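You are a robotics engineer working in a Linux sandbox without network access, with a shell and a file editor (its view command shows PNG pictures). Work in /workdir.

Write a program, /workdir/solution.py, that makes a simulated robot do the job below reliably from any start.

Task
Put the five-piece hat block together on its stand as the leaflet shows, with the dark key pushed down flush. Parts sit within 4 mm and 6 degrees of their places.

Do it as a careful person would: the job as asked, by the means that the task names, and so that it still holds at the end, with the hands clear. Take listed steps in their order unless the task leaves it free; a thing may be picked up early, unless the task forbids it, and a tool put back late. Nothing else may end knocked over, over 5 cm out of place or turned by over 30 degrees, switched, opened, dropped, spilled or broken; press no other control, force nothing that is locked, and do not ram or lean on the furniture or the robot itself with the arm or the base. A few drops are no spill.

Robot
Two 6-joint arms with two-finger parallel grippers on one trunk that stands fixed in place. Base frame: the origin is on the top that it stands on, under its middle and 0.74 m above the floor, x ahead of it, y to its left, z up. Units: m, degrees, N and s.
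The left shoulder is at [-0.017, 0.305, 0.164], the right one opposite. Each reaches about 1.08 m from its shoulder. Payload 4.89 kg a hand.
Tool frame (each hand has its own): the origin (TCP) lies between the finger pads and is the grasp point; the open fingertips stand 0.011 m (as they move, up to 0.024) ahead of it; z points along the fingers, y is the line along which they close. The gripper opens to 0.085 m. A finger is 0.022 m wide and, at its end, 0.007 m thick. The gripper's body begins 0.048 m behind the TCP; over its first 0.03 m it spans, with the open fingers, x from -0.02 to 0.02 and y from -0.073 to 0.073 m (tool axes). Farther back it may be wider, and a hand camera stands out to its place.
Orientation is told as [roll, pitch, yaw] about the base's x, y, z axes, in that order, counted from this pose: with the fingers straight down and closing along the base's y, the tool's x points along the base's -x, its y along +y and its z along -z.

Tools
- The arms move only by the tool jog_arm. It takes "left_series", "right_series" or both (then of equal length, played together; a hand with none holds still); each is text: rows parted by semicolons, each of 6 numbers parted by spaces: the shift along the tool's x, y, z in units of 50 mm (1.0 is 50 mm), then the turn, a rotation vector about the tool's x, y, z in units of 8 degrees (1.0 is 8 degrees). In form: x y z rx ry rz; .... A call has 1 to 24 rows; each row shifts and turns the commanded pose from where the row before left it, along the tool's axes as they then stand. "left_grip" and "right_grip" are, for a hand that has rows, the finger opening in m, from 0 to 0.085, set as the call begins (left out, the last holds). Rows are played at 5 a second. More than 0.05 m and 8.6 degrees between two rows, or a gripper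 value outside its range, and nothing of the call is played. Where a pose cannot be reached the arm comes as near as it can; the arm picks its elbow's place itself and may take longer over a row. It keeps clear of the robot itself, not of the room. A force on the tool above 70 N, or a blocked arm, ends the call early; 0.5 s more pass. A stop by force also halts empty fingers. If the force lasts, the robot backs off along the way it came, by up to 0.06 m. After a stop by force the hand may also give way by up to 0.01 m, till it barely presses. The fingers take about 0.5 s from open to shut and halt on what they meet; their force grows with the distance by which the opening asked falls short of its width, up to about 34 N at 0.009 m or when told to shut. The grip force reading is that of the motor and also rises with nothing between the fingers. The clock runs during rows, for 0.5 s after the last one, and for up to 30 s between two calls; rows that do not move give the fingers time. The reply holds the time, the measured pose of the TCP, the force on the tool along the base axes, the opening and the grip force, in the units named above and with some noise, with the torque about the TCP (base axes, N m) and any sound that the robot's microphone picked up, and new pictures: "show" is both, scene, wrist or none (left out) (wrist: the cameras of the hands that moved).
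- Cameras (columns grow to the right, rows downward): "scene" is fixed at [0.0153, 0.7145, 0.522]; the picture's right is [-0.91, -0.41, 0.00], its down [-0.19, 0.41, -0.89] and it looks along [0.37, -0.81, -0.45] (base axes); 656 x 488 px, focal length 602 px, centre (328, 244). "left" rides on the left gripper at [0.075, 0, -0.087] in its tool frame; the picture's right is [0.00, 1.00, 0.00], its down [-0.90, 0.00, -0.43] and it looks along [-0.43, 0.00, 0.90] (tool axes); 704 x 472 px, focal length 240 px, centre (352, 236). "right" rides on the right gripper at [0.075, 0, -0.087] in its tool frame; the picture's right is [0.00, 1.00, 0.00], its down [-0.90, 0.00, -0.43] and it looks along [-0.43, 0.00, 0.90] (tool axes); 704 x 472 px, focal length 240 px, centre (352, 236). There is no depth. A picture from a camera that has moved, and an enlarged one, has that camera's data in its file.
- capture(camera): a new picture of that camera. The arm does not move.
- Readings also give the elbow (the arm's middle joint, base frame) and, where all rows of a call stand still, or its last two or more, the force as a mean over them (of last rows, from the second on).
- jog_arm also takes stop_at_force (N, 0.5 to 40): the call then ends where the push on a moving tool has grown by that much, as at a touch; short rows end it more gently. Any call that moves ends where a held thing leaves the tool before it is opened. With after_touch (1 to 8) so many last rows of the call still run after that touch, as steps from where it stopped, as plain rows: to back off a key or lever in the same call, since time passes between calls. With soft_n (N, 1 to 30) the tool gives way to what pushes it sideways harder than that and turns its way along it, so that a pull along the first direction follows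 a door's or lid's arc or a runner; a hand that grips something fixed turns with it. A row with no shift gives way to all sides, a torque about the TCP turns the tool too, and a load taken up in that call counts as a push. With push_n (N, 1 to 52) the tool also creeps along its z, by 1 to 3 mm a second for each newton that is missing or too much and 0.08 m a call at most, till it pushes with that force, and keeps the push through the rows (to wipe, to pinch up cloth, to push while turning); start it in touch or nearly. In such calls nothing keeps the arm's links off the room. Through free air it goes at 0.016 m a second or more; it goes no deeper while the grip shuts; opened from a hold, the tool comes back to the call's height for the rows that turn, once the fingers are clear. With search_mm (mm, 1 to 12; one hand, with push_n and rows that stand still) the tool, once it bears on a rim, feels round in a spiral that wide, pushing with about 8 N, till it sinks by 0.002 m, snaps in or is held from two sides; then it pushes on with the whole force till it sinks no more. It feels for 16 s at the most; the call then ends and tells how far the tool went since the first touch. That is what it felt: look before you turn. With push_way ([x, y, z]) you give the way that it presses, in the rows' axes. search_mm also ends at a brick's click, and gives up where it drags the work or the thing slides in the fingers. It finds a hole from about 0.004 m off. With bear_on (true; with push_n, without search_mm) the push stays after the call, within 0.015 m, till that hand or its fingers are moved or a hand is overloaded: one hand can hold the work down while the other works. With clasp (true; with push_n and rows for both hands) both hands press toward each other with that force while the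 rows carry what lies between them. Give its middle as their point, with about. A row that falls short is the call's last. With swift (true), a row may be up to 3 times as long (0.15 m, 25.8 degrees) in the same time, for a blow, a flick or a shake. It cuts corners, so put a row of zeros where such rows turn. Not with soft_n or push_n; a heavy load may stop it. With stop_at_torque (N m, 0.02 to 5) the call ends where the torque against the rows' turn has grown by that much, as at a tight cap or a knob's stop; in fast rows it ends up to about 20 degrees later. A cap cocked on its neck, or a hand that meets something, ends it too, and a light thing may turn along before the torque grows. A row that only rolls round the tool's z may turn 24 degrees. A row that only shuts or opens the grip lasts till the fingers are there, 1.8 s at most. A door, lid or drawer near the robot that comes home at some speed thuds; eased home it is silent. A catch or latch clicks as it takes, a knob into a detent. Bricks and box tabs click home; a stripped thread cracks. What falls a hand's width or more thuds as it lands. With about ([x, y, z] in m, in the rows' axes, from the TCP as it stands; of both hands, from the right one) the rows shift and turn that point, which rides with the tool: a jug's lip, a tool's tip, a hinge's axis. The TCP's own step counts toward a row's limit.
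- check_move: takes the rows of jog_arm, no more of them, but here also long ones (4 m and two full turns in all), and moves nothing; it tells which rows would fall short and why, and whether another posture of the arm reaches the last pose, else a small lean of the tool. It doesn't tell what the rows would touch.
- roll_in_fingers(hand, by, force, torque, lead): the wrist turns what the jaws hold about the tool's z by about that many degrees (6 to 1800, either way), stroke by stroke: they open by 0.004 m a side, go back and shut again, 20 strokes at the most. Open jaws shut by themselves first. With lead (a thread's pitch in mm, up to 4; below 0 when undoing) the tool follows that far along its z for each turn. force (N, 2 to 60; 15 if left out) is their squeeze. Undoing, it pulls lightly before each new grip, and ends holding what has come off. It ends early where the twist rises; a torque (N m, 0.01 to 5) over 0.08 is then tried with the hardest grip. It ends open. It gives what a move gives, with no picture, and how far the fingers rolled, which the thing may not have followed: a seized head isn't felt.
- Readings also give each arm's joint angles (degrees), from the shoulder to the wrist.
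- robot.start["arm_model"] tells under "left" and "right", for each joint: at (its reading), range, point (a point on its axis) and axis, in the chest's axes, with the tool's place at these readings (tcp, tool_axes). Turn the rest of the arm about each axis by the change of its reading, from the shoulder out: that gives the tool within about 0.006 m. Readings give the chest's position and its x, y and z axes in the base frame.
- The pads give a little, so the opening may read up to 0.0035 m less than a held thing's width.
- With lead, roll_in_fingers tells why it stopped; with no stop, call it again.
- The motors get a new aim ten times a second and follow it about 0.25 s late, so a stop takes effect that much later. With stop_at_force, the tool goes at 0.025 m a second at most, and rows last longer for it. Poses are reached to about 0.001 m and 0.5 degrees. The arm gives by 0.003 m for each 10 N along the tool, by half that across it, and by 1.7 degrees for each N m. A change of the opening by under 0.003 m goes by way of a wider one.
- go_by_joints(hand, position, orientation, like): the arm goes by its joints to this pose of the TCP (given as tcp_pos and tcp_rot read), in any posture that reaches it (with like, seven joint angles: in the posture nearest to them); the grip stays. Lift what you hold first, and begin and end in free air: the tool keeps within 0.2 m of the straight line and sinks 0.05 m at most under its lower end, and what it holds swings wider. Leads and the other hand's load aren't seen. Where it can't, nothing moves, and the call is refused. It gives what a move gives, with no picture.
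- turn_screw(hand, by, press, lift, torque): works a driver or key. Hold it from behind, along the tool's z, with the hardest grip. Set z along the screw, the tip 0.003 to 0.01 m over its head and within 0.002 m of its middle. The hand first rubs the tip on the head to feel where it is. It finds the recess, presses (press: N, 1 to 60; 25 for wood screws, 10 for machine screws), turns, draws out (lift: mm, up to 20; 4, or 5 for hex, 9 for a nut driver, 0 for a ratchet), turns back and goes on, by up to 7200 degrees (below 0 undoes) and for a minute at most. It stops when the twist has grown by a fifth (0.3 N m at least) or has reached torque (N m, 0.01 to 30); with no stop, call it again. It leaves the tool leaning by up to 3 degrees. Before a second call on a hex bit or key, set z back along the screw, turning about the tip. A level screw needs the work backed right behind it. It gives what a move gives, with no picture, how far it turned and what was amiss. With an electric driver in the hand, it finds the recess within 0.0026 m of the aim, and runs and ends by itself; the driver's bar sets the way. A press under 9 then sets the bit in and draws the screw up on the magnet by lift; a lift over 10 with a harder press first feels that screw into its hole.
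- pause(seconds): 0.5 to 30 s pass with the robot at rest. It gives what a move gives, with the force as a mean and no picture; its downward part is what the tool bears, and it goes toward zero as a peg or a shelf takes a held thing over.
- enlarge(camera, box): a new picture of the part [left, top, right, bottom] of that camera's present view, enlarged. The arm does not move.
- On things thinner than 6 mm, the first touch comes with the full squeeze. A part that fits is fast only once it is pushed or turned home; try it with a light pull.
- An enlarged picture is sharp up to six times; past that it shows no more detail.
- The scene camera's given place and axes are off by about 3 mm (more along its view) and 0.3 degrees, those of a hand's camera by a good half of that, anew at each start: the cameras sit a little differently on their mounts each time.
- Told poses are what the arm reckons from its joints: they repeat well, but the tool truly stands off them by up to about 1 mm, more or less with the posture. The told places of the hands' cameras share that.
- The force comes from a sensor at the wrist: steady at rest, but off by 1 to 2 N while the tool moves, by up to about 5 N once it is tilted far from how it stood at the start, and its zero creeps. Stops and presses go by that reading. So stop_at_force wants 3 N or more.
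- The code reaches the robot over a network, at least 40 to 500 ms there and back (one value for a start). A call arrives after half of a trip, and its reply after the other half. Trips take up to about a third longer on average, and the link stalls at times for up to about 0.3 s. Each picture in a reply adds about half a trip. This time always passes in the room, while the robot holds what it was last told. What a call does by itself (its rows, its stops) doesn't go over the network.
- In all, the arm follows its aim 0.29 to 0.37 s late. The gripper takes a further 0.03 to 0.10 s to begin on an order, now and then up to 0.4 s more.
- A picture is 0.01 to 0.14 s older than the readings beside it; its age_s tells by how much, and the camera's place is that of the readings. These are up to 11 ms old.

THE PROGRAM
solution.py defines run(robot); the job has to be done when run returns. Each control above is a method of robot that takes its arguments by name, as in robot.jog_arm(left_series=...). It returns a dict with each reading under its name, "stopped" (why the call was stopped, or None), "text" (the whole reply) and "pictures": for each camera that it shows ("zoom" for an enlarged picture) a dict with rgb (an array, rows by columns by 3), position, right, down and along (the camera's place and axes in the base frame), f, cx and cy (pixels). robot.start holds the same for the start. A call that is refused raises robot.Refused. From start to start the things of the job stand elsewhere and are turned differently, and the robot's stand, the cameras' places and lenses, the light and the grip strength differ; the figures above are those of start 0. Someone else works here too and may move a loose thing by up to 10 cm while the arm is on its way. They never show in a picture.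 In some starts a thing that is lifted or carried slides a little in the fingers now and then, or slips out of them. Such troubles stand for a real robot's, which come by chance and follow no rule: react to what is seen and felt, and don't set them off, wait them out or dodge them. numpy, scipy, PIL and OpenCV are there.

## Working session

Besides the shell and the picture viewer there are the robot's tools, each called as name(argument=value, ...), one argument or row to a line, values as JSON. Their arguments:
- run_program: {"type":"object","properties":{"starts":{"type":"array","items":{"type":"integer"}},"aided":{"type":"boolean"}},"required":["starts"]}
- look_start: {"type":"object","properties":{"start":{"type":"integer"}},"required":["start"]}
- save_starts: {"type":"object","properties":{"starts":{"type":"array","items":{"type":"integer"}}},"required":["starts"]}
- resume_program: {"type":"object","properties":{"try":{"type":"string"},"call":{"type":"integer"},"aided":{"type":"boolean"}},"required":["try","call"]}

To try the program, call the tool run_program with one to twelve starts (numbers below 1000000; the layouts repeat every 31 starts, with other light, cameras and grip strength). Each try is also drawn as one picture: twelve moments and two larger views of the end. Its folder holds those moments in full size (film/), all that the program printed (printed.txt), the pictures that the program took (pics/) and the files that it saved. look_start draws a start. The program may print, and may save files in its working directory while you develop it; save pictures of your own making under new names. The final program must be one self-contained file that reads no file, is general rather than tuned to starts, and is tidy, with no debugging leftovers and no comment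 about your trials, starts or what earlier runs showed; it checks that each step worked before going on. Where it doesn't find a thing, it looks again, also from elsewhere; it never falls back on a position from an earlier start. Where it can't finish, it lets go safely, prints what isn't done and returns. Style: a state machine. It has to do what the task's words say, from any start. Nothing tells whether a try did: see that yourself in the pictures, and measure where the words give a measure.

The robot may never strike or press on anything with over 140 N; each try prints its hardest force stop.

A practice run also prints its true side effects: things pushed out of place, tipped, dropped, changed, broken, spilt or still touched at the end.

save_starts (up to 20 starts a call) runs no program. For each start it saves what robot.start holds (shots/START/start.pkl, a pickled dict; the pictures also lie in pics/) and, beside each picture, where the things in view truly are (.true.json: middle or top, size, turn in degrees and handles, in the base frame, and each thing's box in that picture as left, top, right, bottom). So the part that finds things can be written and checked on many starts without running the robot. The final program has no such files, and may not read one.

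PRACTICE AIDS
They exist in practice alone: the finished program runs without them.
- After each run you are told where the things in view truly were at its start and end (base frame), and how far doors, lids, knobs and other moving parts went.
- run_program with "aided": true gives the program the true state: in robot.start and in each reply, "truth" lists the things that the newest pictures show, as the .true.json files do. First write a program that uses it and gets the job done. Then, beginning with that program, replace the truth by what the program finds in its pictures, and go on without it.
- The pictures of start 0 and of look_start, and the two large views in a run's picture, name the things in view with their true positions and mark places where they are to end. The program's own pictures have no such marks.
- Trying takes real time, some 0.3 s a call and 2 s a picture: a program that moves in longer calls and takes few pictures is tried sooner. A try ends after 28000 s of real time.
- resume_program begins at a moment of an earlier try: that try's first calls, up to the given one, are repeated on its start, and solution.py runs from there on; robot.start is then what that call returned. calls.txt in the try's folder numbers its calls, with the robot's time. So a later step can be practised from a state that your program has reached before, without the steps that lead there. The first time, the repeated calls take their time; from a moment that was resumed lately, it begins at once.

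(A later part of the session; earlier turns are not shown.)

```bash
cd /workdir && cat src/d_view.py src/e_find.py
```

```text
# ---------------------------------------------------------------------------------------------
# Pictures
# ---------------------------------------------------------------------------------------------

class View:
    """One picture, with its camera's pose and the robot's own depth in it."""

    def __init__(self, picture, robot_balls):
        axes = np.array([picture["right"], picture["down"], picture["along"]]).T
        self.pose = pose_of(picture["position"], Rotation.from_matrix(axes).as_matrix())
        self.focal, self.middle = picture["f"], np.array([picture["cx"], picture["cy"]]) - 0.5
        self.rgb = np.ascontiguousarray(picture["rgb"])
        self.size = np.array(self.rgb.shape[1::-1])

        # Brass stands out by its yellowness. Edges are kept as doubled angles, so that both senses are one.
        smooth = cv2.GaussianBlur(self.rgb.astype(np.float32), (0, 0), 0.7 + self.focal / 3000)
        self.yellow = (smooth[..., 1] - smooth[..., 2]) / (smooth[..., 1] + 20)
        layers = np.dstack([np.sqrt(smooth + 4), 8 * self.yellow])
        across, down = cv2.Sobel(layers, -1, 1, 0, scale=1 / 8), cv2.Sobel(layers, -1, 0, 1, scale=1 / 8)
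        self.edges = np.dstack([(across ** 2 - down ** 2).mean(2), (2 * across * down).mean(2)])
        self.edges /= max(0.15, 2.2 * np.median(np.linalg.norm(self.edges, axis=2)) ** 0.5) ** 2

        pixels = np.stack(np.meshgrid(*(np.arange(0, n, 4) + 1.5 for n in self.size)), -1)
        rays = unit(np.dstack([(pixels - self.middle) / self.focal, np.ones(pixels.shape[:2])])).astype(np.float32)
        self.robot_depth = np.full(pixels.shape[:2], np.inf, np.float32)
        for centre, radius in zip(apply(inverse(self.pose), robot_balls[:, :3]), robot_balls[:, 3] + 1.5 * MM):
            if centre[2] > 0 and centre @ centre > radius ** 2:
                covered = rays @ centre.astype(np.float32) > np.sqrt(centre @ centre - radius ** 2)
                self.robot_depth[covered] = np.minimum(self.robot_depth[covered], np.linalg.norm(centre) - radius)

    @property
    def eye(self):
        return self.pose[:3, 3]

    def project(self, points):
        local = apply(inverse(self.pose), points)
        return self.middle + self.focal * local[..., :2] / local[..., 2:].clip(1e-3)

    def shows(self, points):
        """Which of the points are in the picture and not behind the robot."""
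        pixels = self.project(points)
        cells = pixels.clip(0, self.size - 1).astype(int) // 4
        inside = ((pixels > 3) & (pixels < self.size - 4)).all(-1)
        return inside & (self.robot_depth[cells[..., 1], cells[..., 0]] > np.linalg.norm(points - self.eye, axis=-1))

    def ridges(self):
        """The edge field thinned to lines and saturated."""
        power = np.linalg.norm(self.edges, axis=2)
        angle = np.arctan2(self.edges[..., 1], self.edges[..., 0]) / 2
        u, v = np.meshgrid(*(np.arange(n, dtype=np.float32) for n in self.size))
        sides = [sample(power, u + k * np.cos(angle), v + k * np.sin(angle)) for k in (1, -1)]
        return self.edges * ((power >= np.maximum(*sides)) * power / (power ** 2 + 2))[..., None]


def sample(image, u, v):
    return cv2.remap(image, u.astype(np.float32, copy=False), v.astype(np.float32, copy=False), cv2.INTER_LINEAR)


# ---------------------------------------------------------------------------------------------
# Finding and measuring things
# ---------------------------------------------------------------------------------------------

# How far a thing may be from where it is thought to be: mm along x, y, z and degrees about them.
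FREE, KNOWN, SEATED = (20, 20, 10, 10, 10, 20), (4, 4, 1, 0.5, 0.5, 3), (2, 2, 0.5, 0.3, 0.3, 2)
FLAT, STILL = (20, 20, 0.1, 0.03, 0.03, 20), (4, 4, 0.1, 0.03, 0.03, 1)
IN_FINGERS = (1.2, 0.6, 3, 1.5, 2, 0.8)


def visible_edges(part, view, others):
    """Indices of the part's edge points that nothing hides in the view."""
    seen = part.shape.edges_seen_from(apply(inverse(part.pose), view.eye))
    seen = seen[view.shows(apply(part.pose, part.shape.points[seen]))]
    for other in others:
        if other is not part and other.pose is not None and len(seen):
            seen = seen[~other.hides(apply(part.pose, part.shape.points[seen]), view.eye)]
    return seen


def match_edges(part, seen, view, camera, reach):
    """For edge points of the part, the best picture edge across each within about the reach.

    Returns the points, the direction in space in which each is measured, how far the picture edge
    lies that way, the size of a pixel there and a weight from 0 to 1.
    """
    points = apply(part.pose, part.shape.points[seen])
    local = apply(inverse(camera), points)
    tangents = part.shape.tangents[seen] @ (camera[:3, :3].T @ part.pose[:3, :3]).T
    plane = np.cross(local, tangents)
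    facing = np.linalg.norm(plane, axis=1) / np.linalg.norm(local, axis=1)
    normals = unit(plane[:, :2])
    pixel = local[:, 2] / view.focal * np.linalg.norm(plane[:, :2], axis=1) / (np.linalg.norm(plane, axis=1) + 1e-12) + 1e-9
    spread = np.hypot(reach / pixel, 0.5).clip(0, 20)[:, None]
    steps = np.arange(-1, 1.001, 1 / np.ceil(4 * np.median(spread) + 3)) * (2 * np.median(spread) + 1.5)
    u, v = (view.middle + view.focal * local[:, :2] / local[:, 2:]).T[..., None] + normals.T[..., None] * steps
    field = sample(view.edges, u, v)
    power = field[..., 0] * (normals[:, :1] ** 2 - normals[:, 1:] ** 2) + field[..., 1] * 2 * normals[:, :1] * normals[:, 1:]
    aligned = (power / (np.linalg.norm(field, axis=2) + 1e-6)).clip(0)[:, 1:-1]
    before, here, after = power[:, :-2], power[:, 1:-1], power[:, 2:]
    offsets = steps[1:-1] + (steps[1] - steps[0]) * ((after - before) / (2 * (2 * here - before - after) + 1e-6)).clip(-0.5, 0.5)
    weights = ((here >= before) & (here > after)) * aligned ** 2 * here.clip(0) / (here.clip(0) + 1) * np.exp(-0.5 * (offsets / spread) ** 2)
    best = np.arange(len(seen)), weights.argmax(1)
    directions = unit(plane) @ camera[:3, :3].T * np.sign(dot(plane[:, :2], normals))[:, None]
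    return points, directions, offsets[best] * pixel, pixel, weights[best], facing


def fit(freedom, views, others=(), reaches=(8, 6, 4, 3, 2, 1.5, 1, 0.7, 0.5), riders=()):
    """Move parts till their edges lie on those of the pictures; the cameras may give a little too.

    freedom maps each part to how far it may be off: (x, y, z in mm, turns about x, y, z), along
    the base's axes or along those given after it. The riders move as one with the last part.
    Returns for each part the share of its edges in view that the pictures confirm, and how many
    metres of edge are in view.
    """
    parts, starts = list(freedom), [part.pose for part in freedom]
    bodies = [*enumerate(parts), *((len(parts) - 1, rider) for rider in riders)]
    scale = np.array([MM] * 3 + [np.radians(1)] * 3)
    priors = []
    for spread, *axes in freedom.values():
        frame = np.kron(np.eye(2), axes[0][:3, :3] if axes else np.eye(3))
        priors.append(frame @ np.diag((scale * spread) ** -2.0) @ frame.T)
    priors += [np.diag((scale * (1.5, 1.5, 1.5, 0.2, 0.2, 0.2)) ** -2.0)] * len(views)
    cameras, seen = [view.pose for view in views], {}
    for step, reach in enumerate(reaches):
        matrix = block_diag(*priors)
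        pull = matrix @ np.concatenate([twist_between(part.pose, start, part.shape.centre) for part, start in zip(parts, starts)]
                                       + [twist_between(camera, view.pose) for camera, view in zip(cameras, views)])
        found = np.zeros((len(parts), 2))
        pivots = [part.centre for part in parts]
        for (i, part), (k, view) in itertools.product(bodies, enumerate(views)):
            if step % 3 == 0:
                seen[part, k] = visible_edges(part, view, {*parts, *others})
            edges = seen[part, k]
            if len(edges) < 4:
                continue
            points, directions, offsets, pixel, weights, facing = match_edges(part, edges, view, cameras[k], reach * MM)
            lengths = part.shape.spacing * part.shape.showing[edges] * facing * np.minimum(1, 1.5 * MM / pixel)
            found[i] += lengths @ weights, lengths.sum()
            weights = weights * lengths / 0.008 / ((0.4 * pixel) ** 2 + (0.3 * MM) ** 2 + (0.3 * reach * MM) ** 2)
            rows = np.c_[directions, np.cross(points - pivots[i], directions), -directions, np.cross(directions, points - view.eye)]
            slots = np.r_[6 * i + np.arange(6), 6 * (len(parts) + k) + np.arange(6)]
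            matrix[np.ix_(slots, slots)] += rows.T @ (rows * weights[:, None])
            pull[slots] += rows.T @ (weights * offsets)
        twists = np.linalg.solve(matrix, pull).reshape(-1, 6)
        for i, part in bodies:
            part.pose = nudged(part.pose, twists[i], pivots[i])
        cameras = [nudged(camera, twist, camera[:3, 3]) for camera, twist in zip(cameras, twists[len(parts):])]
    return {part: (shown / (length + 0.02), length) for part, (shown, length) in zip(parts, found)}


def hanging(tool):
    """The frame at the TCP whose y axis is that of the fingers and whose z axis points down."""
    across = unit(np.cross(tool[:3, 1], -UP))
    return pose_of(tool[:3, 3], np.stack([across, tool[:3, 1], np.cross(across, tool[:3, 1])], 1))


def slid_pose(part, tool, view, others):
    """The pose of a held part: as before, unless the view clearly shows that it has slid."""
    frame, others, ranked = hanging(tool), [other for other in others if other is not part], []
    for x, z, angle in itertools.product((0, -8, 8), (0, 10, 20), (0, -12, 12)):
        start = frame @ shift(x * MM, 0, z * MM) @ turn("y", angle) @ inverse(frame) @ part.pose
        trial = Part(part.shape, start)
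        share, _ = fit({trial: (IN_FINGERS, frame)}, [view], others, (6, 5, 4, 3, 2, 1.5, 1, 0.7))[trial]
        distance, angle = gap(part.pose, trial.pose, apply(inverse(part.pose), tool[:3, 3]))
        ranked.append((share - 2 * distance - 0.002 * angle - 0.06 * bool(ranked), trial.pose if ranked else start))
    return max(ranked, key=lambda entry: entry[0])[1]


def colour_of(part, views, others):
    """The redness and the yellowness of what the pictures show where the part should be."""
    inner = apply(part.pose, part.shape.centre + 0.5 * (part.shape.skin - part.shape.centre))
    colours = [np.full((1, 3), 128)]
    for view in views:
        points = inner[view.shows(inner)]
        for other in others:
            points = points[~other.hides(points, view.eye)]
        pixels = view.project(points).round().astype(int)
        colours.append(view.rgb[pixels[:, 1], pixels[:, 0]])
    red, green, blue = np.vstack(colours).T
    return np.median((red - green) / (red - blue + 1).clip(1)), np.median((green - blue) / (green + 20))


class Search:
    """Looks for a shape anywhere in a region, in every way that it can stand or lie."""

    def __init__(self, views, known):
        self.views, self.known, self.random = views, known, np.random.default_rng(0)
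        self.ridges, self.masks, self.maps = [], [], {}
        for view in views:
            mask = cv2.resize(np.uint8(np.isinf(view.robot_depth)), view.size, interpolation=cv2.INTER_NEAREST)
            ridges = view.ridges()
            for part in known:
                corners = apply(inverse(view.pose) @ part.pose, part.shape.corners)
                if part.shape.height > 0.04 and corners[:, 2].min() > 0.01:
                    outline = cv2.convexHull(np.int32(view.project(apply(part.pose, part.shape.corners)).clip(-5000, 5000)))
                    cv2.fillConvexPoly(mask, outline, 0)
                    cv2.polylines(mask, [outline], True, 0, 2)
                seen = visible_edges(part, view, ())
                ends = part.shape.points[seen, None] + part.shape.tangents[seen, None] * part.shape.spacing * np.array([[-0.6], [0.6]])
                claimed = cv2.polylines(np.zeros_like(mask), np.int32(view.project(apply(part.pose, ends)).round()), False, 1, 4)
                ridges[claimed > 0] *= 0.2
            self.ridges.append(ridges * mask[..., None])
            self.masks.append(mask.astype(np.float32))

    def blurred(self, k, tolerance):
        if (k, tolerance) not in self.maps:
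            view = self.views[k]
            sigma = max(0.8, tolerance * view.focal / (1.1 * view.eye[2]))
            field = cv2.GaussianBlur(self.ridges[k], (0, 0), sigma) * sigma * 2.5
            field /= np.linalg.norm(field, axis=2, keepdims=True).clip(0.8)
            self.maps[k, tolerance] = np.dstack([field * self.masks[k][..., None], self.masks[k]]).astype(np.float32)
        return self.maps[k, tolerance]

    def support(self, shape, turns, places, tolerance, count):
        """For each pose, the share of the shape's edges that have picture edges near them."""
        some = np.searchsorted(np.cumsum(shape.showing), (np.arange(count) + self.random.random(count)) / count * shape.showing.sum())
        points, tangents, first, second = (np.float32(a[some]) for a in (shape.points, shape.tangents, shape.first, shape.second))
        found, shown = np.zeros((2, len(places)))
        for k, view in enumerate(self.views):
            within = np.flatnonzero(view.shows(places + turns @ shape.centre) | (shape.radius > 0.1))
            for batch in np.array_split(within, len(within) // 500 + 1) if len(within) else ():
                eyes = np.float32(np.einsum("nij,ni->nj", turns[batch], view.eye - places[batch]))
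                front, back = eyes @ first.T > dot(first, points), eyes @ second.T > dot(second, points)
                seen = (shape.convex[some] & (front != back)) | (shape.sharp[some] & front & back)
                axes = np.float32(view.pose[:3, :3].T @ turns[batch]).transpose(1, 0, 2)
                x, y, z = axes @ points.T + np.float32(apply(inverse(view.pose), places[batch])).T[..., None]
                dx, dy, dz = axes @ tangents.T
                z = 1 / z.clip(0.02)
                x, y = x * z, y * z
                dx, dy = dx - x * dz, dy - y * dz
                middle = np.float32(view.middle)
                field = sample(self.blurred(k, tolerance), x * float(view.focal) + middle[0], y * float(view.focal) + middle[1])
                along = (field[..., 0] * (dy * dy - dx * dx) - 2 * field[..., 1] * dx * dy) / (dx * dx + dy * dy + 1e-9)
                worth = np.minimum(1, (view.focal * z[:, 0] / 600) ** 2) / seen.sum(1).clip(4)
                found[batch] += (along * seen).sum(1) * worth
                shown[batch] += (field[..., 2] * seen).sum(1) * worth
        return found / (shown + 1)

    def brass(self, shape, turns, places, tolerance, count):
        """For each pose of the peg, how much its axis shows the colour of brass."""
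        points = places[:, None] + turns[:, None, :, 2] * np.linspace(0.1, 0.9, 5)[:, None] * shape.height
        found, shown = np.zeros((2, len(places)))
        for view, mask in zip(self.views, self.masks):
            brass = cv2.GaussianBlur((view.yellow * 4 - 1.4).clip(0, 1) * mask, (0, 0), 0.4 * tolerance * view.focal / view.eye[2])
            for batch in np.array_split(np.arange(len(places)), len(places) // 20000 + 1):
                pixels = view.project(points[batch])
                found[batch] += sample(brass, pixels[..., 0], pixels[..., 1]).mean(1)
                shown[batch] += sample(mask, pixels[..., 0], pixels[..., 1]).mean(1)
        return found / (shown + 1)

    def candidates(self, shape, low, high, wanted):
        grid = float(np.clip(shape.radius / 3.5, 0.008, 0.018))
        spots = np.mgrid[low[0]:high[0]:grid, low[1]:high[1]:grid].reshape(2, -1).T
        ground = np.full(len(spots), BOARD / 2)
        for thing in self.known:
            covered = thing.shape.solids[0].distance(apply(inverse(thing.pose), np.c_[spots, ground])) < 0
            if thing.shape is STAND and shape not in FLAT_ON_TABLE:
                ground[covered] = PLATEAU
            elif thing.shape is LEAFLET and not covered.all():
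                spots, ground = spots[~covered], ground[~covered]
        turns, places = [], []
        for rest in shape.rests:
            corners = apply(rest, shape.corners - shape.centre)
            twinned = any(abs((rest @ twin @ rest.T)[0, 0] + 1) < 0.01 and (rest @ twin @ rest.T)[2, 2] > 0.99 for twin in shape.twins)
            for heading in np.arange(0, 180 if twinned else 360, 360 if shape is PEG and rest[2, 2] > 0.9 else 20):
                axes = (turn("z", heading) @ rest)[:3, :3]
                turns.append(np.broadcast_to(axes, (len(spots), 3, 3)))
                places.append(np.c_[spots, ground - corners[:, 2].min()] - axes @ shape.centre)
        turns, places = np.concatenate(turns), np.concatenate(places)
        for tolerance, count, keep, brood in ((0.008, 40, 3000, 4), (0.008, 100, 1500, 6), (0.005, 100, 800, 8), (0.005, 120, 400, 10),
                                              (0.003, 140, 300, 10), (0.003, 140, 300, 0)):
            score = (self.brass if shape is PEG else self.support)(shape, turns, places, tolerance, count)
            centres = places + turns @ shape.centre
            order = np.argsort(-score)[:20 * keep]
            cells = np.round(centres[order, :2] / 0.03) @ (1, 1000)
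            sort = np.argsort(cells, kind="stable")
            rank = np.empty(len(order))
            rank[sort] = np.arange(len(order)) - np.searchsorted(cells[sort], cells[sort])
            order = order[rank < keep / 25][:keep]
            turns, centres = turns[order], centres[order]
            if brood:
                wobble = self.random.normal(size=(brood, len(order), 6)) * (np.arange(brood) > 0)[:, None, None]
                wobble = wobble.reshape(-1, 6) * tolerance * np.r_[0.6, 0.6, 0.3, np.array([0.3, 0.3, 0.7]) / shape.radius]
                turns = Rotation.from_rotvec(wobble[:, 3:]).as_matrix() @ np.tile(turns, (brood, 1, 1))
                centres = np.tile(centres, (brood, 1)) + wobble[:, :3]
            places = centres - turns @ shape.centre
        best = []
        for axes, place in zip(turns, places):
            part = Part(shape, pose_of(place, axes))
            if len(best) < wanted and not any(part.like(other, 0.015, 25) for other in best):
                best.append(part)
        return best

    def best(self, shape, low, high, guesses=()):
        """The pose at which the shape is seen most surely, and how surely, from 0 to 1."""
        found, most = None, 0.0
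        for part in [*self.candidates(shape, low, high, 8), *(Part(shape, pose) for pose in guesses)]:
            if shape in FLAT_ON_TABLE:
                part.pose = pose_of(part.pose[:3, 3] * (1, 1, 0)) @ turn("z", heading_of(part.pose))
            share, length = fit({part: (FLAT if shape in FLAT_ON_TABLE else FREE,)}, self.views, self.known)[part]
            merit = share * length / (length + 6 * shape.radius)
            if merit > most and self.plausible(part):
                found, most = part.pose, merit
        return found, most

    def plausible(self, part):
        """Whether it has the right colour, rests on something and is not inside another thing."""
        skin = apply(part.pose, part.shape.skin)
        nearest = min((other.distance(skin) for other in self.known), default=1)
        red, yellow = colour_of(part, self.views, self.known)
        coloured = {PEG: yellow > 0.36, KEY: red - yellow > 0.2, SHORT: red - yellow < 0.22, LONG: red - yellow < 0.22}
        return coloured.get(part.shape, True) and nearest > -0.009 and -0.008 < part.lowest and min(nearest, part.lowest) < 0.012
```

```bash
cd /workdir && cat src/f_cell.py src/g_plan.py
```

```text
# ---------------------------------------------------------------------------------------------
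# Moving
# ---------------------------------------------------------------------------------------------

# The joint angles of an arm that waits, folded up high.
OWN_SIDE, TURNED_BACK = (-45, 0, 30, 30, 90, 0), (80, -15, 50, 35, 90, 0)


class Setback(Exception):
    """A step did not work. The state machine goes on from what it then sees."""


class Arm:
    """One arm's latest readings, what it holds, and its calls to the robot."""

    def __init__(self, robot, hand):
        self.robot, self.hand, self.model = robot, hand, Kinematics(hand)
        self.focal = robot.start["pictures"][hand]["f"]
        self.load = None        # the part in the fingers
        self.grasp = None       # its pose in the tool frame
        self.read(robot.start)

    def read(self, reply):
        self.pose = pose_of(reply[f"{self.hand}_tcp_pos"]) @ turn("xyz", *reply[f"{self.hand}_tcp_rot"]) @ FINGERS_DOWN
        self.joints = np.delete(np.array(reply[f"{self.hand}_joint angles"], float), 2)
        self.width = float(np.clip(reply[f"{self.hand}_width"], 0, WIDE_OPEN))
        self.force = np.array(reply[f"{self.hand}_contact_force"], float)
        if self.load:
            self.load.pose = self.pose @ self.grasp

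    def balls(self, bulky=False):
        links = [part[0] for part in self.model.body(self.joints, bulky)]
        return np.vstack([*links, carried_balls(self.pose, hand_balls(self.width))[0]])

    @contextmanager
    def supposed_at(self, joints):
        """For the time being, think of the arm as being at these joint angles."""
        real = self.joints, self.pose
        self.joints, self.pose = joints, self.model.tool(joints)[0]
        try:
            yield
        finally:
            self.joints, self.pose = real

    def rows_to(self, poses):
        steps = [inverse(a) @ b for a, b in zip([self.pose, *poses], poses)]
        rows = [np.r_[step[:3, 3] / 0.05, Rotation.from_matrix(step[:3, :3]).as_rotvec(degrees=True) / 8] for step in steps]
        return "; ".join(" ".join(f"{value:.5f}" for value in row) for row in rows)

    def play(self, poses, grip=None, **options):
        """Go through the poses, one a row. Returns why the robot stopped early, if it did."""
        if grip is not None:
            options[f"{self.hand}_grip"] = float(np.clip(grip, 0, WIDE_OPEN))
        for first in range(0, len(poses), 24):
            reply = self.robot.jog_arm(**{f"{self.hand}_series": self.rows_to(poses[first:first + 24])}, **options)
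            self.read(reply)
            if reply["stopped"]:
                return reply["stopped"]
            distance, angle = gap(self.pose, poses[first:first + 24][-1])
            if "push_n" not in options and (distance > 0.012 or angle > 3):
                return "the arm fell short"
        return None

    def line(self, goal, step=0.02, **options):
        distance, angle = gap(self.pose, goal)
        return self.play(straight(self.pose, goal, int(max(distance / step, angle / 4)) + 1), **options)

    def rest(self, rows=2, **options):
        return self.play([self.pose] * rows, **options)

    def settle(self, goal):
        """Take out the last fraction of a millimetre."""
        for _ in range(3):
            distance, angle = gap(self.pose, goal)
            if distance < 0.25 * MM and angle < 0.15:
                return
            if self.line(goal, step=0.005):
                raise Setback(f"the {self.hand} arm could not get to its pose")

    def travel(self, route):
        """Follow a list of joint waypoints, easing in and out of each leg."""
        pace = 0.6 if self.load else 1.0
        for start, end in zip(route, route[1:]):
            poses = self.model.tool(np.linspace(start, end, 25))
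            distance, angle = np.max([gap(a, b) for a, b in zip(poses, poses[1:])], 0) * 24
            rows = int(max(distance / 0.038, angle / 6, np.abs(end - start).max() / 8) / pace) + 3
            speed = np.minimum(np.minimum(np.arange(1, rows + 1), np.arange(rows, 0, -1)), 3)
            stopped = self.play(list(self.model.tool(start + np.outer(np.cumsum(speed) / speed.sum(), end - start))))
            if stopped:
                raise Setback(f"the {self.hand} arm was stopped on its way: {stopped}")


class Cell:
    """Both arms and the things on the table: plans motions that keep clear, and takes pictures."""

    def __init__(self, robot):
        self.robot = robot
        self.arms = [Arm(robot, hand) for hand in HANDS]
        self.things = []
        self.ceiling = 0.28     # the height below which unknown things may stand
        self.random = np.random.default_rng(0)

    def other(self, arm):
        return self.arms[self.arms[0] is arm]

    def besides(self, part):
        """The things whose places are known, but for the part."""
        return [thing for thing in self.things if thing is not part and thing.pose is not None]

    def is_free(self, arm, joints, slack=0.015, width=None, holding=None, touching=(), resting_on=None):
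        """Whether the arm keeps clear of everything at these rows of joint angles.

        slack: the distance kept by hand and load; holding: (part, grasp) in place of the present
        load; touching: parts that the hand may touch; resting_on: things that the load may touch,
        in which case it may touch the table too and keeps no distance from the rest.
        """
        joints = np.atleast_2d(joints)
        if not arm.model.allows(joints).all():
            return False
        part, grasp = holding or (arm.load, arm.grasp)
        tools = arm.model.tool(joints)
        _, upper, outer = arm.model.body(joints)
        bulk = np.concatenate(arm.model.body(joints, bulky=True), 1)
        hand = carried_balls(tools, hand_balls(arm.width if width is None else width))
        load = carried_balls(tools @ grasp, np.pad(part.shape.skin, ((0, 0), (0, 1)))) if part else hand[:, :0]
        links, ends, skin = bulk.reshape(-1, 4), hand.reshape(-1, 4), load.reshape(-1, 4)
        if resting_on is None:
            ends = np.vstack([ends, skin])
        if lowest_of(ends) < self.ceiling + slack or lowest_of(outer) < self.ceiling + 0.025:
            return False
        for thing in self.besides(part):
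            if thing not in touching and thing.distance(ends[:, :3], ends[:, 3], slack) < slack:
                return False
            if resting_on is not None and thing not in resting_on and thing.distance(skin[:, :3], within=0) < -0.002:
                return False
            nearest = thing.distance(links[:, :3], links[:, 3], 0.006)
            if nearest < 0.006 and nearest < self.shoulder_gap(arm, thing):
                return False

        other = self.other(arm).balls(bulky=True)
        fixed, spare = np.vstack([MAST, other]), np.clip(slack - 0.004, 0.003, 0.011)
        if ball_gap(np.concatenate([upper, outer], 1).reshape(-1, 4), MAST) < spare or ball_gap(links, other) < spare:
            return False
        if ball_gap(ends, fixed) < spare + 0.005 or (part and ball_gap(skin, fixed) < 0):
            return False
        front = np.concatenate([hand, load], 1)
        return all(ball_gap(front[k], bulk[k, :TRUNK_BALLS]) > spare
                   and ball_gap(outer[k, -8:], np.vstack([bulk[k, :TRUNK_BALLS - 3], upper[k]])) > 0.012
                   and ball_gap(front[k], np.vstack([upper[k], outer[k, :9]])) > 0.012 for k in range(0, len(joints), 2))

    @staticmethod
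    def shoulder_gap(arm, thing):
        """How near the shoulder is to a thing now; it may always stay that near."""
        root, upper, _ = arm.model.body(arm.joints, bulky=True)
        balls = np.vstack([root[0], upper[0, :2]])
        return thing.distance(balls[:, :3], balls[:, 3], 0.01) - 0.3 * MM

    def line_is_free(self, arm, start, end, **how):
        distance, angle = gap(start, end)
        joints = arm.model.joints([start, *straight(start, end, int(max(distance / 0.01, angle / 3)) + 1)])
        return np.abs(np.diff(joints, axis=0)).max() < 15 and self.is_free(arm, joints, **how)

    def leg_is_free(self, arm, start, end, **how):
        if not np.isfinite([start, end]).all():
            return False
        steps = int(max(gap(*arm.model.tool([start, end]))[0] / 0.012, np.abs(end - start).max() / 3)) + 2
        rows = np.linspace(start, end, steps)[1:]       # wherever the arm is, it may leave
        return self.is_free(arm, rows[::-5], **how) and self.is_free(arm, rows, **how)

    def backed_off(self, arm, pose, way, distances, **how):
        """The nearest of some poses along a line at which the arm is in free air, or None."""
        for distance in distances:
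            if self.is_free(arm, arm.model.joints(pose_of(way * distance) @ pose), **how):
                return pose_of(way * distance) @ pose
        return None

    def route(self, arm, goal, start=None, **how):
        """Joint waypoints that lead to the goal without touching anything, or None."""
        start = arm.joints if start is None else start
        ends = arm.model.tool([start, goal])
        if not self.is_free(arm, goal, **how) or self.base_turn(arm, start[0], goal[0]) != goal[0]:
            return None
        lowest = 0 if arm.load or "holding" in how else 0.2
        ways = [[start, goal]] if ends[:, 2, 3].min() >= lowest else []
        for height in max(lowest, ends[:, 2, 3].max()) + np.array([0, 0.03, 0.06, 0.1, 0.16, 0.25]):
            raised = arm.model.joints([shift(z=height - end[2, 3]) @ end for end in ends])
            ways.append([start, *raised, goal])
        for way in ways:
            way = [start] + [b for a, b in zip(way, way[1:]) if not np.abs(b - a).max() < 0.05]
            if all(self.leg_is_free(arm, a, b, **how) for a, b in zip(way, way[1:])):
                return way
        return self.detour(arm, start, goal, **how) if self.is_free(arm, start, **how) else None

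    def detour(self, arm, start, goal, **how):
        """A route found by growing a tree of free legs from either end till the two meet, or None."""
        trees = [[start]], [[goal]]
        for k in range(80):
            own, opposite = trees[k % 2], trees[1 - k % 2]
            target = start + (goal - start) * self.random.random() + self.random.normal((0, -8, -10, -10, 0, 0), (12, 20, 25, 25, 15, 20))
            branch = min(own, key=lambda branch: np.linalg.norm(branch[-1] - target))
            tip = branch[-1] + (target - branch[-1]) * min(1, self.random.uniform(10, 60) / np.abs(target - branch[-1]).max())
            if self.leg_is_free(arm, branch[-1], tip, **how):
                own.append([*branch, tip])
                meeting = min(opposite, key=lambda branch: np.linalg.norm(branch[-1] - tip))
                if self.leg_is_free(arm, tip, meeting[-1], **how):
                    return self.shortened(arm, (own[-1] + meeting[::-1])[::-1 if k % 2 else 1], **how)
        return None

    def shortened(self, arm, way, **how):
        """The route without the waypoints that it can do without."""
        for k in range(len(way) - 1, 1, -1):
            if self.leg_is_free(arm, way[0], way[k], **how):
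                return [way[0], *self.shortened(arm, way[k:], **how)]
        return way if len(way) < 3 else [way[0], *self.shortened(arm, way[1:], **how)]

    def go(self, arm, pose):
        """Travel to a pose in free air, with less room to spare only where it has to be."""
        for slack in (0.015, 0.008, 0.003):
            route = self.route(arm, arm.model.joints(pose)[0], slack=slack)
            if route:
                return arm.travel(route)
        raise Setback(f"the {arm.hand} arm has no free way")

    def base_turn(self, arm, start, goal):
        """The angle nearest to the goal to which the first joint can turn before the shoulder meets something."""
        turning = np.linspace([start, 0, 0, 0, 0, 0], [goal, 0, 0, 0, 0, 0], int(abs(goal - start)) + 2)
        shoulder = arm.model.body(turning, bulky=True)[1][:, :1]
        for thing in self.besides(None):
            if thing.distance(shoulder[:, 0, :3], shoulder[:, 0, 3]) < 0.006:
                least = min(0.006, self.shoulder_gap(arm, thing))
                free = [thing.distance(ball[:, :3], ball[:, 3]) > least for ball in shoulder[:len(turning)]]
                turning = turning[:max(1, [*free, False].index(False))]
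        return turning[-1, 0]

    def berth(self, arm, posture=OWN_SIDE):
        """The waiting posture, with the first joint turned as far toward it as there is room."""
        base = arm.joints[0]
        beyond = 3 * np.sign(posture[0] - base)
        turned = self.base_turn(arm, base, posture[0] + beyond) - beyond
        return np.array([np.clip(turned, *sorted((base, posture[0]))), *posture[1:]], float)

    def park(self, arm, berth=None):
        """Take the arm to a berth; the other arm makes way if it has to."""
        berth = self.berth(arm) if berth is None else berth
        for mover, goal in ((arm, berth), (self.other(arm), self.berth(self.other(arm))), (arm, berth)):
            if np.abs(arm.joints - berth).max() < 2:
                return
            route = self.route(mover, goal, slack=0.008) or self.route(mover, goal, slack=0.002)
            if route:
                mover.travel(route)

    def robot_balls(self, without_camera_of=None):
        return np.vstack([MAST, *(arm.balls()[:-2 if arm is without_camera_of else None] for arm in self.arms)])

    def picture(self, arm, around=None):
        """A view from the arm's camera: the whole picture, or an enlargement round some points."""
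        balls = self.robot_balls(arm)
        if around is None:
            return View(self.robot.capture(camera=arm.hand)["pictures"][arm.hand], balls)
        local = apply(inverse(arm.pose @ CAMERA), around)
        pixels = (HAND_PICTURE / 2 + arm.focal * local[:, :2] / local[:, 2:].clip(0.02)).clip(0, HAND_PICTURE)
        half = np.array([4 / 3, 1]) * max(45, (np.ptp(pixels, axis=0) / 2 * (3 / 4, 1)).max() + 8)
        half = np.minimum(half, HAND_PICTURE / 2)
        middle = ((pixels.min(0) + pixels.max(0)) / 2).clip(half, HAND_PICTURE - half)
        box = [int(value) for value in (*(middle - half), *(middle + half))]
        return View(self.robot.enlarge(camera=arm.hand, box=box)["pictures"]["zoom"], balls)

    def viewpoint(self, arm, spots, distance, earlier, keep_base=False):
        """A route to where the arm's camera sees the spots well and from a new side, and its merit."""
        count = 6000 if keep_base else 1200
        dip, bearing, roll = np.radians(self.random.uniform((35, 0, 0), (90, 360, 360), (count, 3))).T
        forward = -np.stack([np.cos(dip) * np.cos(bearing), np.cos(dip) * np.sin(bearing), np.sin(dip)], 1)
        right = unit(np.cross(forward, np.stack([np.cos(roll), np.sin(roll), 0 * roll], 1)))
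        cameras = np.tile(np.eye(4), (count, 1, 1))
        eyes = spots[self.random.integers(len(spots), size=count)] - forward * distance * self.random.uniform(0.9, 1.4, (count, 1))
< truncated lines 278-398 >
... depths):
        grasp = inverse(frame @ turn("y", lean) @ shift(z=beyond * MM - fingertip(thickness)))
        pick = part.pose @ twin @ inverse(grasp)
        if steepness(pick) > 76 or abs(pick[2, 1]) > (0.35 if shape is PEG else 0.8):
            continue
        fit_for_seat = frame[2, 3] > 0.032 if shape is PEG else abs(lean) <= 30 and frame[2, 3] > shape.height - 0.045
        for goal, seat in goals:
            steep = max(steepness(pick), steepness(goal @ inverse(grasp)))
            if steep < 76 and (seat is None or fit_for_seat):
                effort = cost + steep / 10 + (8 - beyond) / 3 + abs(pick[2, 1]) * (8 if shape is PEG else 4)
                options.append(Transfer(arm, part, twin, grasp, thickness, goal, seat, effort))
    if not options:
        return []
    picks = arm.model.joints([option.pick for option in options])
    places = arm.model.joints([option.goal @ inverse(option.grasp) for option in options])
    margin = np.min([picks - JOINT_LOW, JOINT_HIGH - picks, places - JOINT_LOW, JOINT_HIGH - places], (0, 2))
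    for option, pick, place, spare in zip(options, picks, places, margin):
        option.cost += np.abs(pick - place).max() / 100 + np.abs(pick - arm.joints).max() / 400 + max(0, 15 - spare) / 8
    return sorted((option for option, spare in zip(options, margin) if spare > 2), key=lambda option: option.cost)


def way_up(cell, arm, pose, part, grasp, width, slack):
    """The pose in free air to which the hand can draw a part that it has just gripped, or None."""
    loaded = {"width": width, "holding": (part, grasp)}
    skin = apply(pose @ grasp, part.shape.skin)
    beneath = [thing for thing in cell.besides(part) if thing.distance(skin) < 0.004]
    for way in LIFTS:
        lifted = cell.backed_off(arm, pose, way, (0.045, 0.08, 0.13, 0.17), slack=slack + 0.004, **loaded)
        if lifted is not None and cell.line_is_free(arm, pose, lifted, slack=0, resting_on=beneath if way is UP else (), **loaded):
            return lifted
    return None


def can_take(cell, option, slack):
    """Whether the hand gets to the part, round it and away with it; if so, notes how."""
    arm, part, pick = option.arm, option.part, option.pick
    near = min(slack, max(part.lowest, 0.0) / 2 + 0.0015) if part.shape in (PEG, COLLAR) else slack
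    if not cell.is_free(arm, arm.model.joints(pick), slack=near, width=option.thickness, touching=[part]):
        return False
    for spare, slant in itertools.product((0.026, 0.014, 0.009), (0, -35, 35)):
        option.opening = min(WIDE_OPEN, option.thickness + spare)
        hand = carried_balls(pick, hand_balls(option.opening))[0]
        if part.distance(hand[:, :3], hand[:, 3]) < 0.0025:
            continue
        how = {"width": option.opening, "slack": slack}
        option.hover = cell.backed_off(arm, pick, -(pick @ turn("y", slant))[:3, 2], (0.07, 0.1, 0.14, 0.18), **how | {"slack": slack + 0.004})
        if option.hover is not None and cell.line_is_free(arm, option.hover, pick, touching=[part], **how | {"slack": near}):
            option.lifted = way_up(cell, arm, pick, part, option.grasp, option.thickness, slack)
            return option.lifted is not None and bool(cell.route(arm, arm.model.joints(option.hover)[0], **how))
    return False


def can_put(cell, option, grasp):
    """Whether the hand gets the part into its goal and can let go there."""
    arm, part, entry = option.arm, option.part, option.entry(grasp)
    last = option.goal @ inverse(grasp)
    if option.seat is not None:
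        last = shift(z=LET_GO_ABOVE.get(part.shape, 0.003)) @ last
    fixed = [thing for thing in cell.things if thing.seat is not None or thing.shape in FLAT_ON_TABLE]
    how = {"slack": 0.001, "width": option.thickness + 0.012, "holding": (part, grasp)}
    return (cell.is_free(arm, arm.model.joints(entry[0]), slack=0.01, width=option.thickness, holding=(part, grasp))
            and cell.line_is_free(arm, entry[1], last, resting_on=fixed, **how)
            and cell.line_is_free(arm, entry[0], entry[1], resting_on=fixed, **how)
            and cell.line_is_free(arm, last, last @ shift(z=-0.07), resting_on=cell.things, **how))


def plan_transfer(cell, arm, part, goals, useful=lambda option: True):
    """The easiest transfer that is free from end to end and leads on, or None."""
    options, useless = transfers(arm, part, goals), set()
    for slack in (0.008, 0.003):
        taken, failures = {}, 0
        for option in options:
            if id(option.grasp) not in taken:
                taken[id(option.grasp)] = option if can_take(cell, option, slack) else None
            first = taken[id(option.grasp)]
            if first is None or id(option.goal) in useless or not can_put(cell, option, option.grasp):
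                continue
            option.opening, option.hover, option.lifted = first.opening, first.hover, first.lifted
            lifted, gate = arm.model.joints([option.lifted, option.entry(option.grasp)[0]])
            if cell.route(arm, gate, start=lifted, width=option.thickness, holding=(part, option.grasp), slack=slack):
                if useful(option):
                    return option
                useless.add(id(option.goal))
            failures += 1
            if failures == 10:
                break
    return None


@dataclass(eq=False)
class Tipping:
    """How one arm stands up a long piece that lies on its side, which is too wide to be gripped.

    The fingertips press on its upper side, close to its foot, and roll it over the edge below.
    """
    arm: Arm
    part: Part
    side: int                   # which way round the hand is
    lag: float                  # how far the hand leans toward the crown at first
    opening: float = 0.036
    hover: np.ndarray = None
    berth: np.ndarray = None

    @property
    def sense(self):
        """1 if the piece lies on its flat side, -1 if on its round one."""
        return np.sign(self.part.pose[2, 1])

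    def rolled(self, angle):
        edge = shift(y=0.051 - 0.029 * self.sense)
        return self.part.pose @ edge @ turn("x", -self.sense * angle) @ inverse(edge)

    def tool(self, angle, depth=0.0):
        """The tool's pose when the piece has rolled so far, with the fingertips so deep in its side."""
        x, z = self.side * UP, np.array([0, -self.sense, 0])
        spot = shift(y=0.050 + (0.028 - depth) * self.sense, z=0.007) @ turn("x", self.sense * (self.lag + 0.45 * angle))
        corner = shift(x=0.011 * self.side, z=fingertip(self.opening))
        return self.rolled(angle) @ spot @ pose_of(axes=np.stack([x, np.cross(z, x), z], 1)) @ inverse(corner)


@dataclass(eq=False)
class Shove:
    """How one arm slides a part over the table, out of a corner or off what props it up."""
    arm: Arm
    part: Part
    way: np.ndarray
    distance: float
    opening: float
    touch: np.ndarray           # the tool's pose as the fingers meet the part
    hover: np.ndarray = None
    berth: np.ndarray = None

    def tool(self, travel):
        return pose_of(self.way * travel) @ self.touch

    def rise(self, travel):
        return [shift(z=height) @ self.tool(travel) for height in (0, 0.015, 0.04, 0.07)]


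def path_is_free(cell, move, path):
    """Whether the hand can get to the first of these poses and go through the others."""
    joints = move.arm.model.joints(path)
    move.hover = path[0]
    return (cell.is_free(move.arm, joints, slack=0.002, width=move.opening, touching=[move.part])
            and np.abs(np.diff(joints, axis=0)).max() < 30 and cell.route(move.arm, joints[0], slack=0.008, width=move.opening))


def roll_for(cell, arm, part, level):
    """A tipping for which there is room, onto a level place if that is asked for, or None."""
    others = [thing for thing in cell.besides(part) if thing.shape is not PIECE_BOARD]
    for lag, side in itertools.product((5, 15, 28), (1, -1)):
        tipping = Tipping(arm, part, side, lag)
        if level and ground_under(cell, apply(tipping.rolled(90), LONG.skin)) is None:
            return None
        if any(thing.distance(apply(shift(z=0.006) @ tipping.rolled(angle), LONG.skin)) < 0.003 for thing in others for angle in (60, 90)):
            return None
        path = [shift(z=0.06) @ tipping.tool(0), *map(tipping.tool, range(0, 76, 5))]
        if path_is_free(cell, tipping, path + [path[-1] @ shift(z=-back) for back in (0.03, 0.06, 0.09)]):
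            return tipping
    return None


def slides(cell, part):
    """The ways and distances that the part could slide, as (room gained, way, distance), the best first."""
    skin, others, found = apply(shift(z=0.004) @ part.pose, part.shape.skin), cell.besides(part), []
    limits = [min(0.001, thing.distance(skin) - 0.002) for thing in others]

    def comfort(points):
        level = ground_under(cell, points[points[:, 2] < points[:, 2].min() + 0.012]) is not None
        return min(room_round(cell, part, points), np.hypot(*points[:, :2].T).min() - 0.1) + 0.03 * level + 0.03 * in_working_area(points)

    axis = unit(part.pose[:3, 2 if 45 < tilt_of(part.pose) < 135 else 0] * (1, 1, 0))
    for heading in range(0, 360, 180 if part.shape is PEG else 30):     # pushed sideways, the peg would roll away
        way = apply(turn("z", heading), axis)
        for distance in np.arange(0.015, 0.14, 0.015):
            moved = skin + way * distance
            if any(thing.distance(moved) < limit for thing, limit in zip(others, limits)):
                break
            if distance > 0.02 and in_working_area(moved):
                gain = comfort(moved) - comfort(skin)
                found.append((distance / 8 + 0.01 * bool(heading % 90) - gain, gain, way, distance))
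    return [slide[1:] for slide in sorted(found, key=lambda slide: slide[0])]


def shove_along(cell, arm, part, way, distance):
    """A shove of the part that the hand has room for, or None."""
    heights = (0.005,) if part.shape is PEG else (0.016, 0.034, 0.054)
    openings = {LONG: (WIDE_OPEN, 0.03, 0), PEG: (0,)}.get(part.shape, (0.03, 0))
    for height, opening, side in itertools.product(heights, openings, (1, -1)):
        place = part.centre * (1, 1, 0) + UP * (part.lowest + height + fingertip(opening))
        axes = np.stack([side * way, side * np.cross(way, UP), -UP], 1)
        poses = [pose_of(place - way * back, axes) for back in np.arange(0.14, 0, -0.002)]
        descending = carried_balls([shift(z=-0.015 * k) for k in range(4)], hand_balls(opening)).reshape(-1, 4)
        hands = zip(poses, carried_balls(poses, descending))
        touch = next((pose for pose, hand in hands if part.distance(hand[:, :3], hand[:, 3]) < 0), None)
        if touch is not None:
            shove = Shove(arm, part, way, distance, opening, touch)
            if path_is_free(cell, shove, [*shove.rise(-0.012)[::-1], *map(shove.tool, np.linspace(0, distance, 12)), *shove.rise(distance - 0.02)]):
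                return shove
    return None


def plan_shove(cell, arm, part):
    """A shove that leaves more room round the part, or None."""
    shoves = (shove_along(cell, arm, part, way, distance) for gain, way, distance in slides(cell, part) if gain > 0.005)
    return next(filter(None, shoves), None)


def plan_tipping(cell, arm, part):
    """The next move in standing up a long piece: the roll, or a shove to where it can be rolled."""
    def shoves():
        for _, way, distance in slides(cell, part):
            with supposing({part: pose_of(way * distance) @ part.pose}):
                leads_on = roll_for(cell, arm, part, level=True)
            yield leads_on and shove_along(cell, arm, part, way, distance)

    return roll_for(cell, arm, part, level=True) or next(filter(None, shoves()), None) or roll_for(cell, arm, part, level=False)


def lies_flat(part):
    return part.shape is LONG and abs(part.pose[2, 1]) > 0.97


def in_working_area(points):
    """Whether the points are well on the table, and not close by a shoulder."""
    inside = (np.abs(points[:, 1]) < TABLE_SIDE) & (points[:, 0] > 0.03) & (points[:, 0] < 0.7)
    return inside.all() and cdist(np.abs(points[:, :2]), [np.abs(SHOULDER[:2])]).min() > 0.2


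def room_round(cell, part, skin):
    """How far these points of the part are from the nearest other thing that stands up from the table."""
    return min(thing.distance(skin, within=0.07) for thing in cell.besides(part) if thing.shape not in BOARDS)


def levelled(axes):
    """The nearest attitude in which one of the three axes is vertical."""
    most = np.abs(axes[2]).argmax()
    return pose_of(axes=Rotation.align_vectors([UP], [axes[:, most] * np.sign(axes[2, most])])[0].as_matrix() @ axes)


def ground_under(cell, points):
    """The height of the level place that lies under all the points, or None if a board's edge is there."""
    boards = [thing for thing in cell.besides(None) if thing.shape in BOARDS]
    outside = [(np.abs(apply(inverse(board.pose), points)[:, :2]) - board.shape.corners[:, :2].max(0)).max(1) for board in boards]
    if any(edge.max() > -0.006 and edge.min() < 0.008 for edge in outside):
        return None
    return BOARD * any(edge.max() < 0 for edge in outside)


def free_spots(cell, part, attitude, count=30):
    """Goals at which the part could rest in this attitude on a level place, with room all round."""
    rest = attitude @ pose_of(-part.shape.centre)
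    rest = shift(z=-apply(rest, part.shape.corners)[:, 2].min()) @ rest
    spots = []
    for x, y, heading in cell.random.uniform((0.12, -0.47, 0), (0.62, 0.47, 360), (900, 3)):
        pose = shift(x, y) @ turn("z", heading) @ rest
        corners = apply(pose, part.shape.corners)
        if np.abs(corners[:, 1]).max() > TABLE_SIDE or cdist(np.abs(corners[:, :2]), [np.abs(SHOULDER[:2])]).min() < 0.225:
            continue
        ground = ground_under(cell, corners[corners[:, 2] < BOARD + 0.002])
        if ground is None:
            continue
        pose = shift(z=ground) @ pose
        skin = apply(pose, part.shape.skin)
        sockets = [COLLAR_BOARD.solids[-1].distance(apply(inverse(thing.pose), skin)).min()
                   for thing in cell.besides(part) if thing.shape is COLLAR_BOARD]
        room = room_round(cell, part, skin)
        if min([room, *sockets]) > 0.02:
            spots.append((np.linalg.norm(apply(pose, part.shape.centre) - part.centre) / 10 - room, pose))
    spots.sort(key=lambda spot: spot[0] + cell.random.uniform(0, 0.04))
    return [(pose, None) for _, pose in spots[:count]]


@contextmanager
def supposing(poses):
    """For the time being, think of the parts as being at these poses, or as gone."""
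    real = {part: (part.pose, part.seat) for part in poses}
    for part, pose in poses.items():
        part.pose, part.seat = pose, None
    try:
        yield
    finally:
        for part, (pose, seat) in real.items():
            part.pose, part.seat = pose, seat
```

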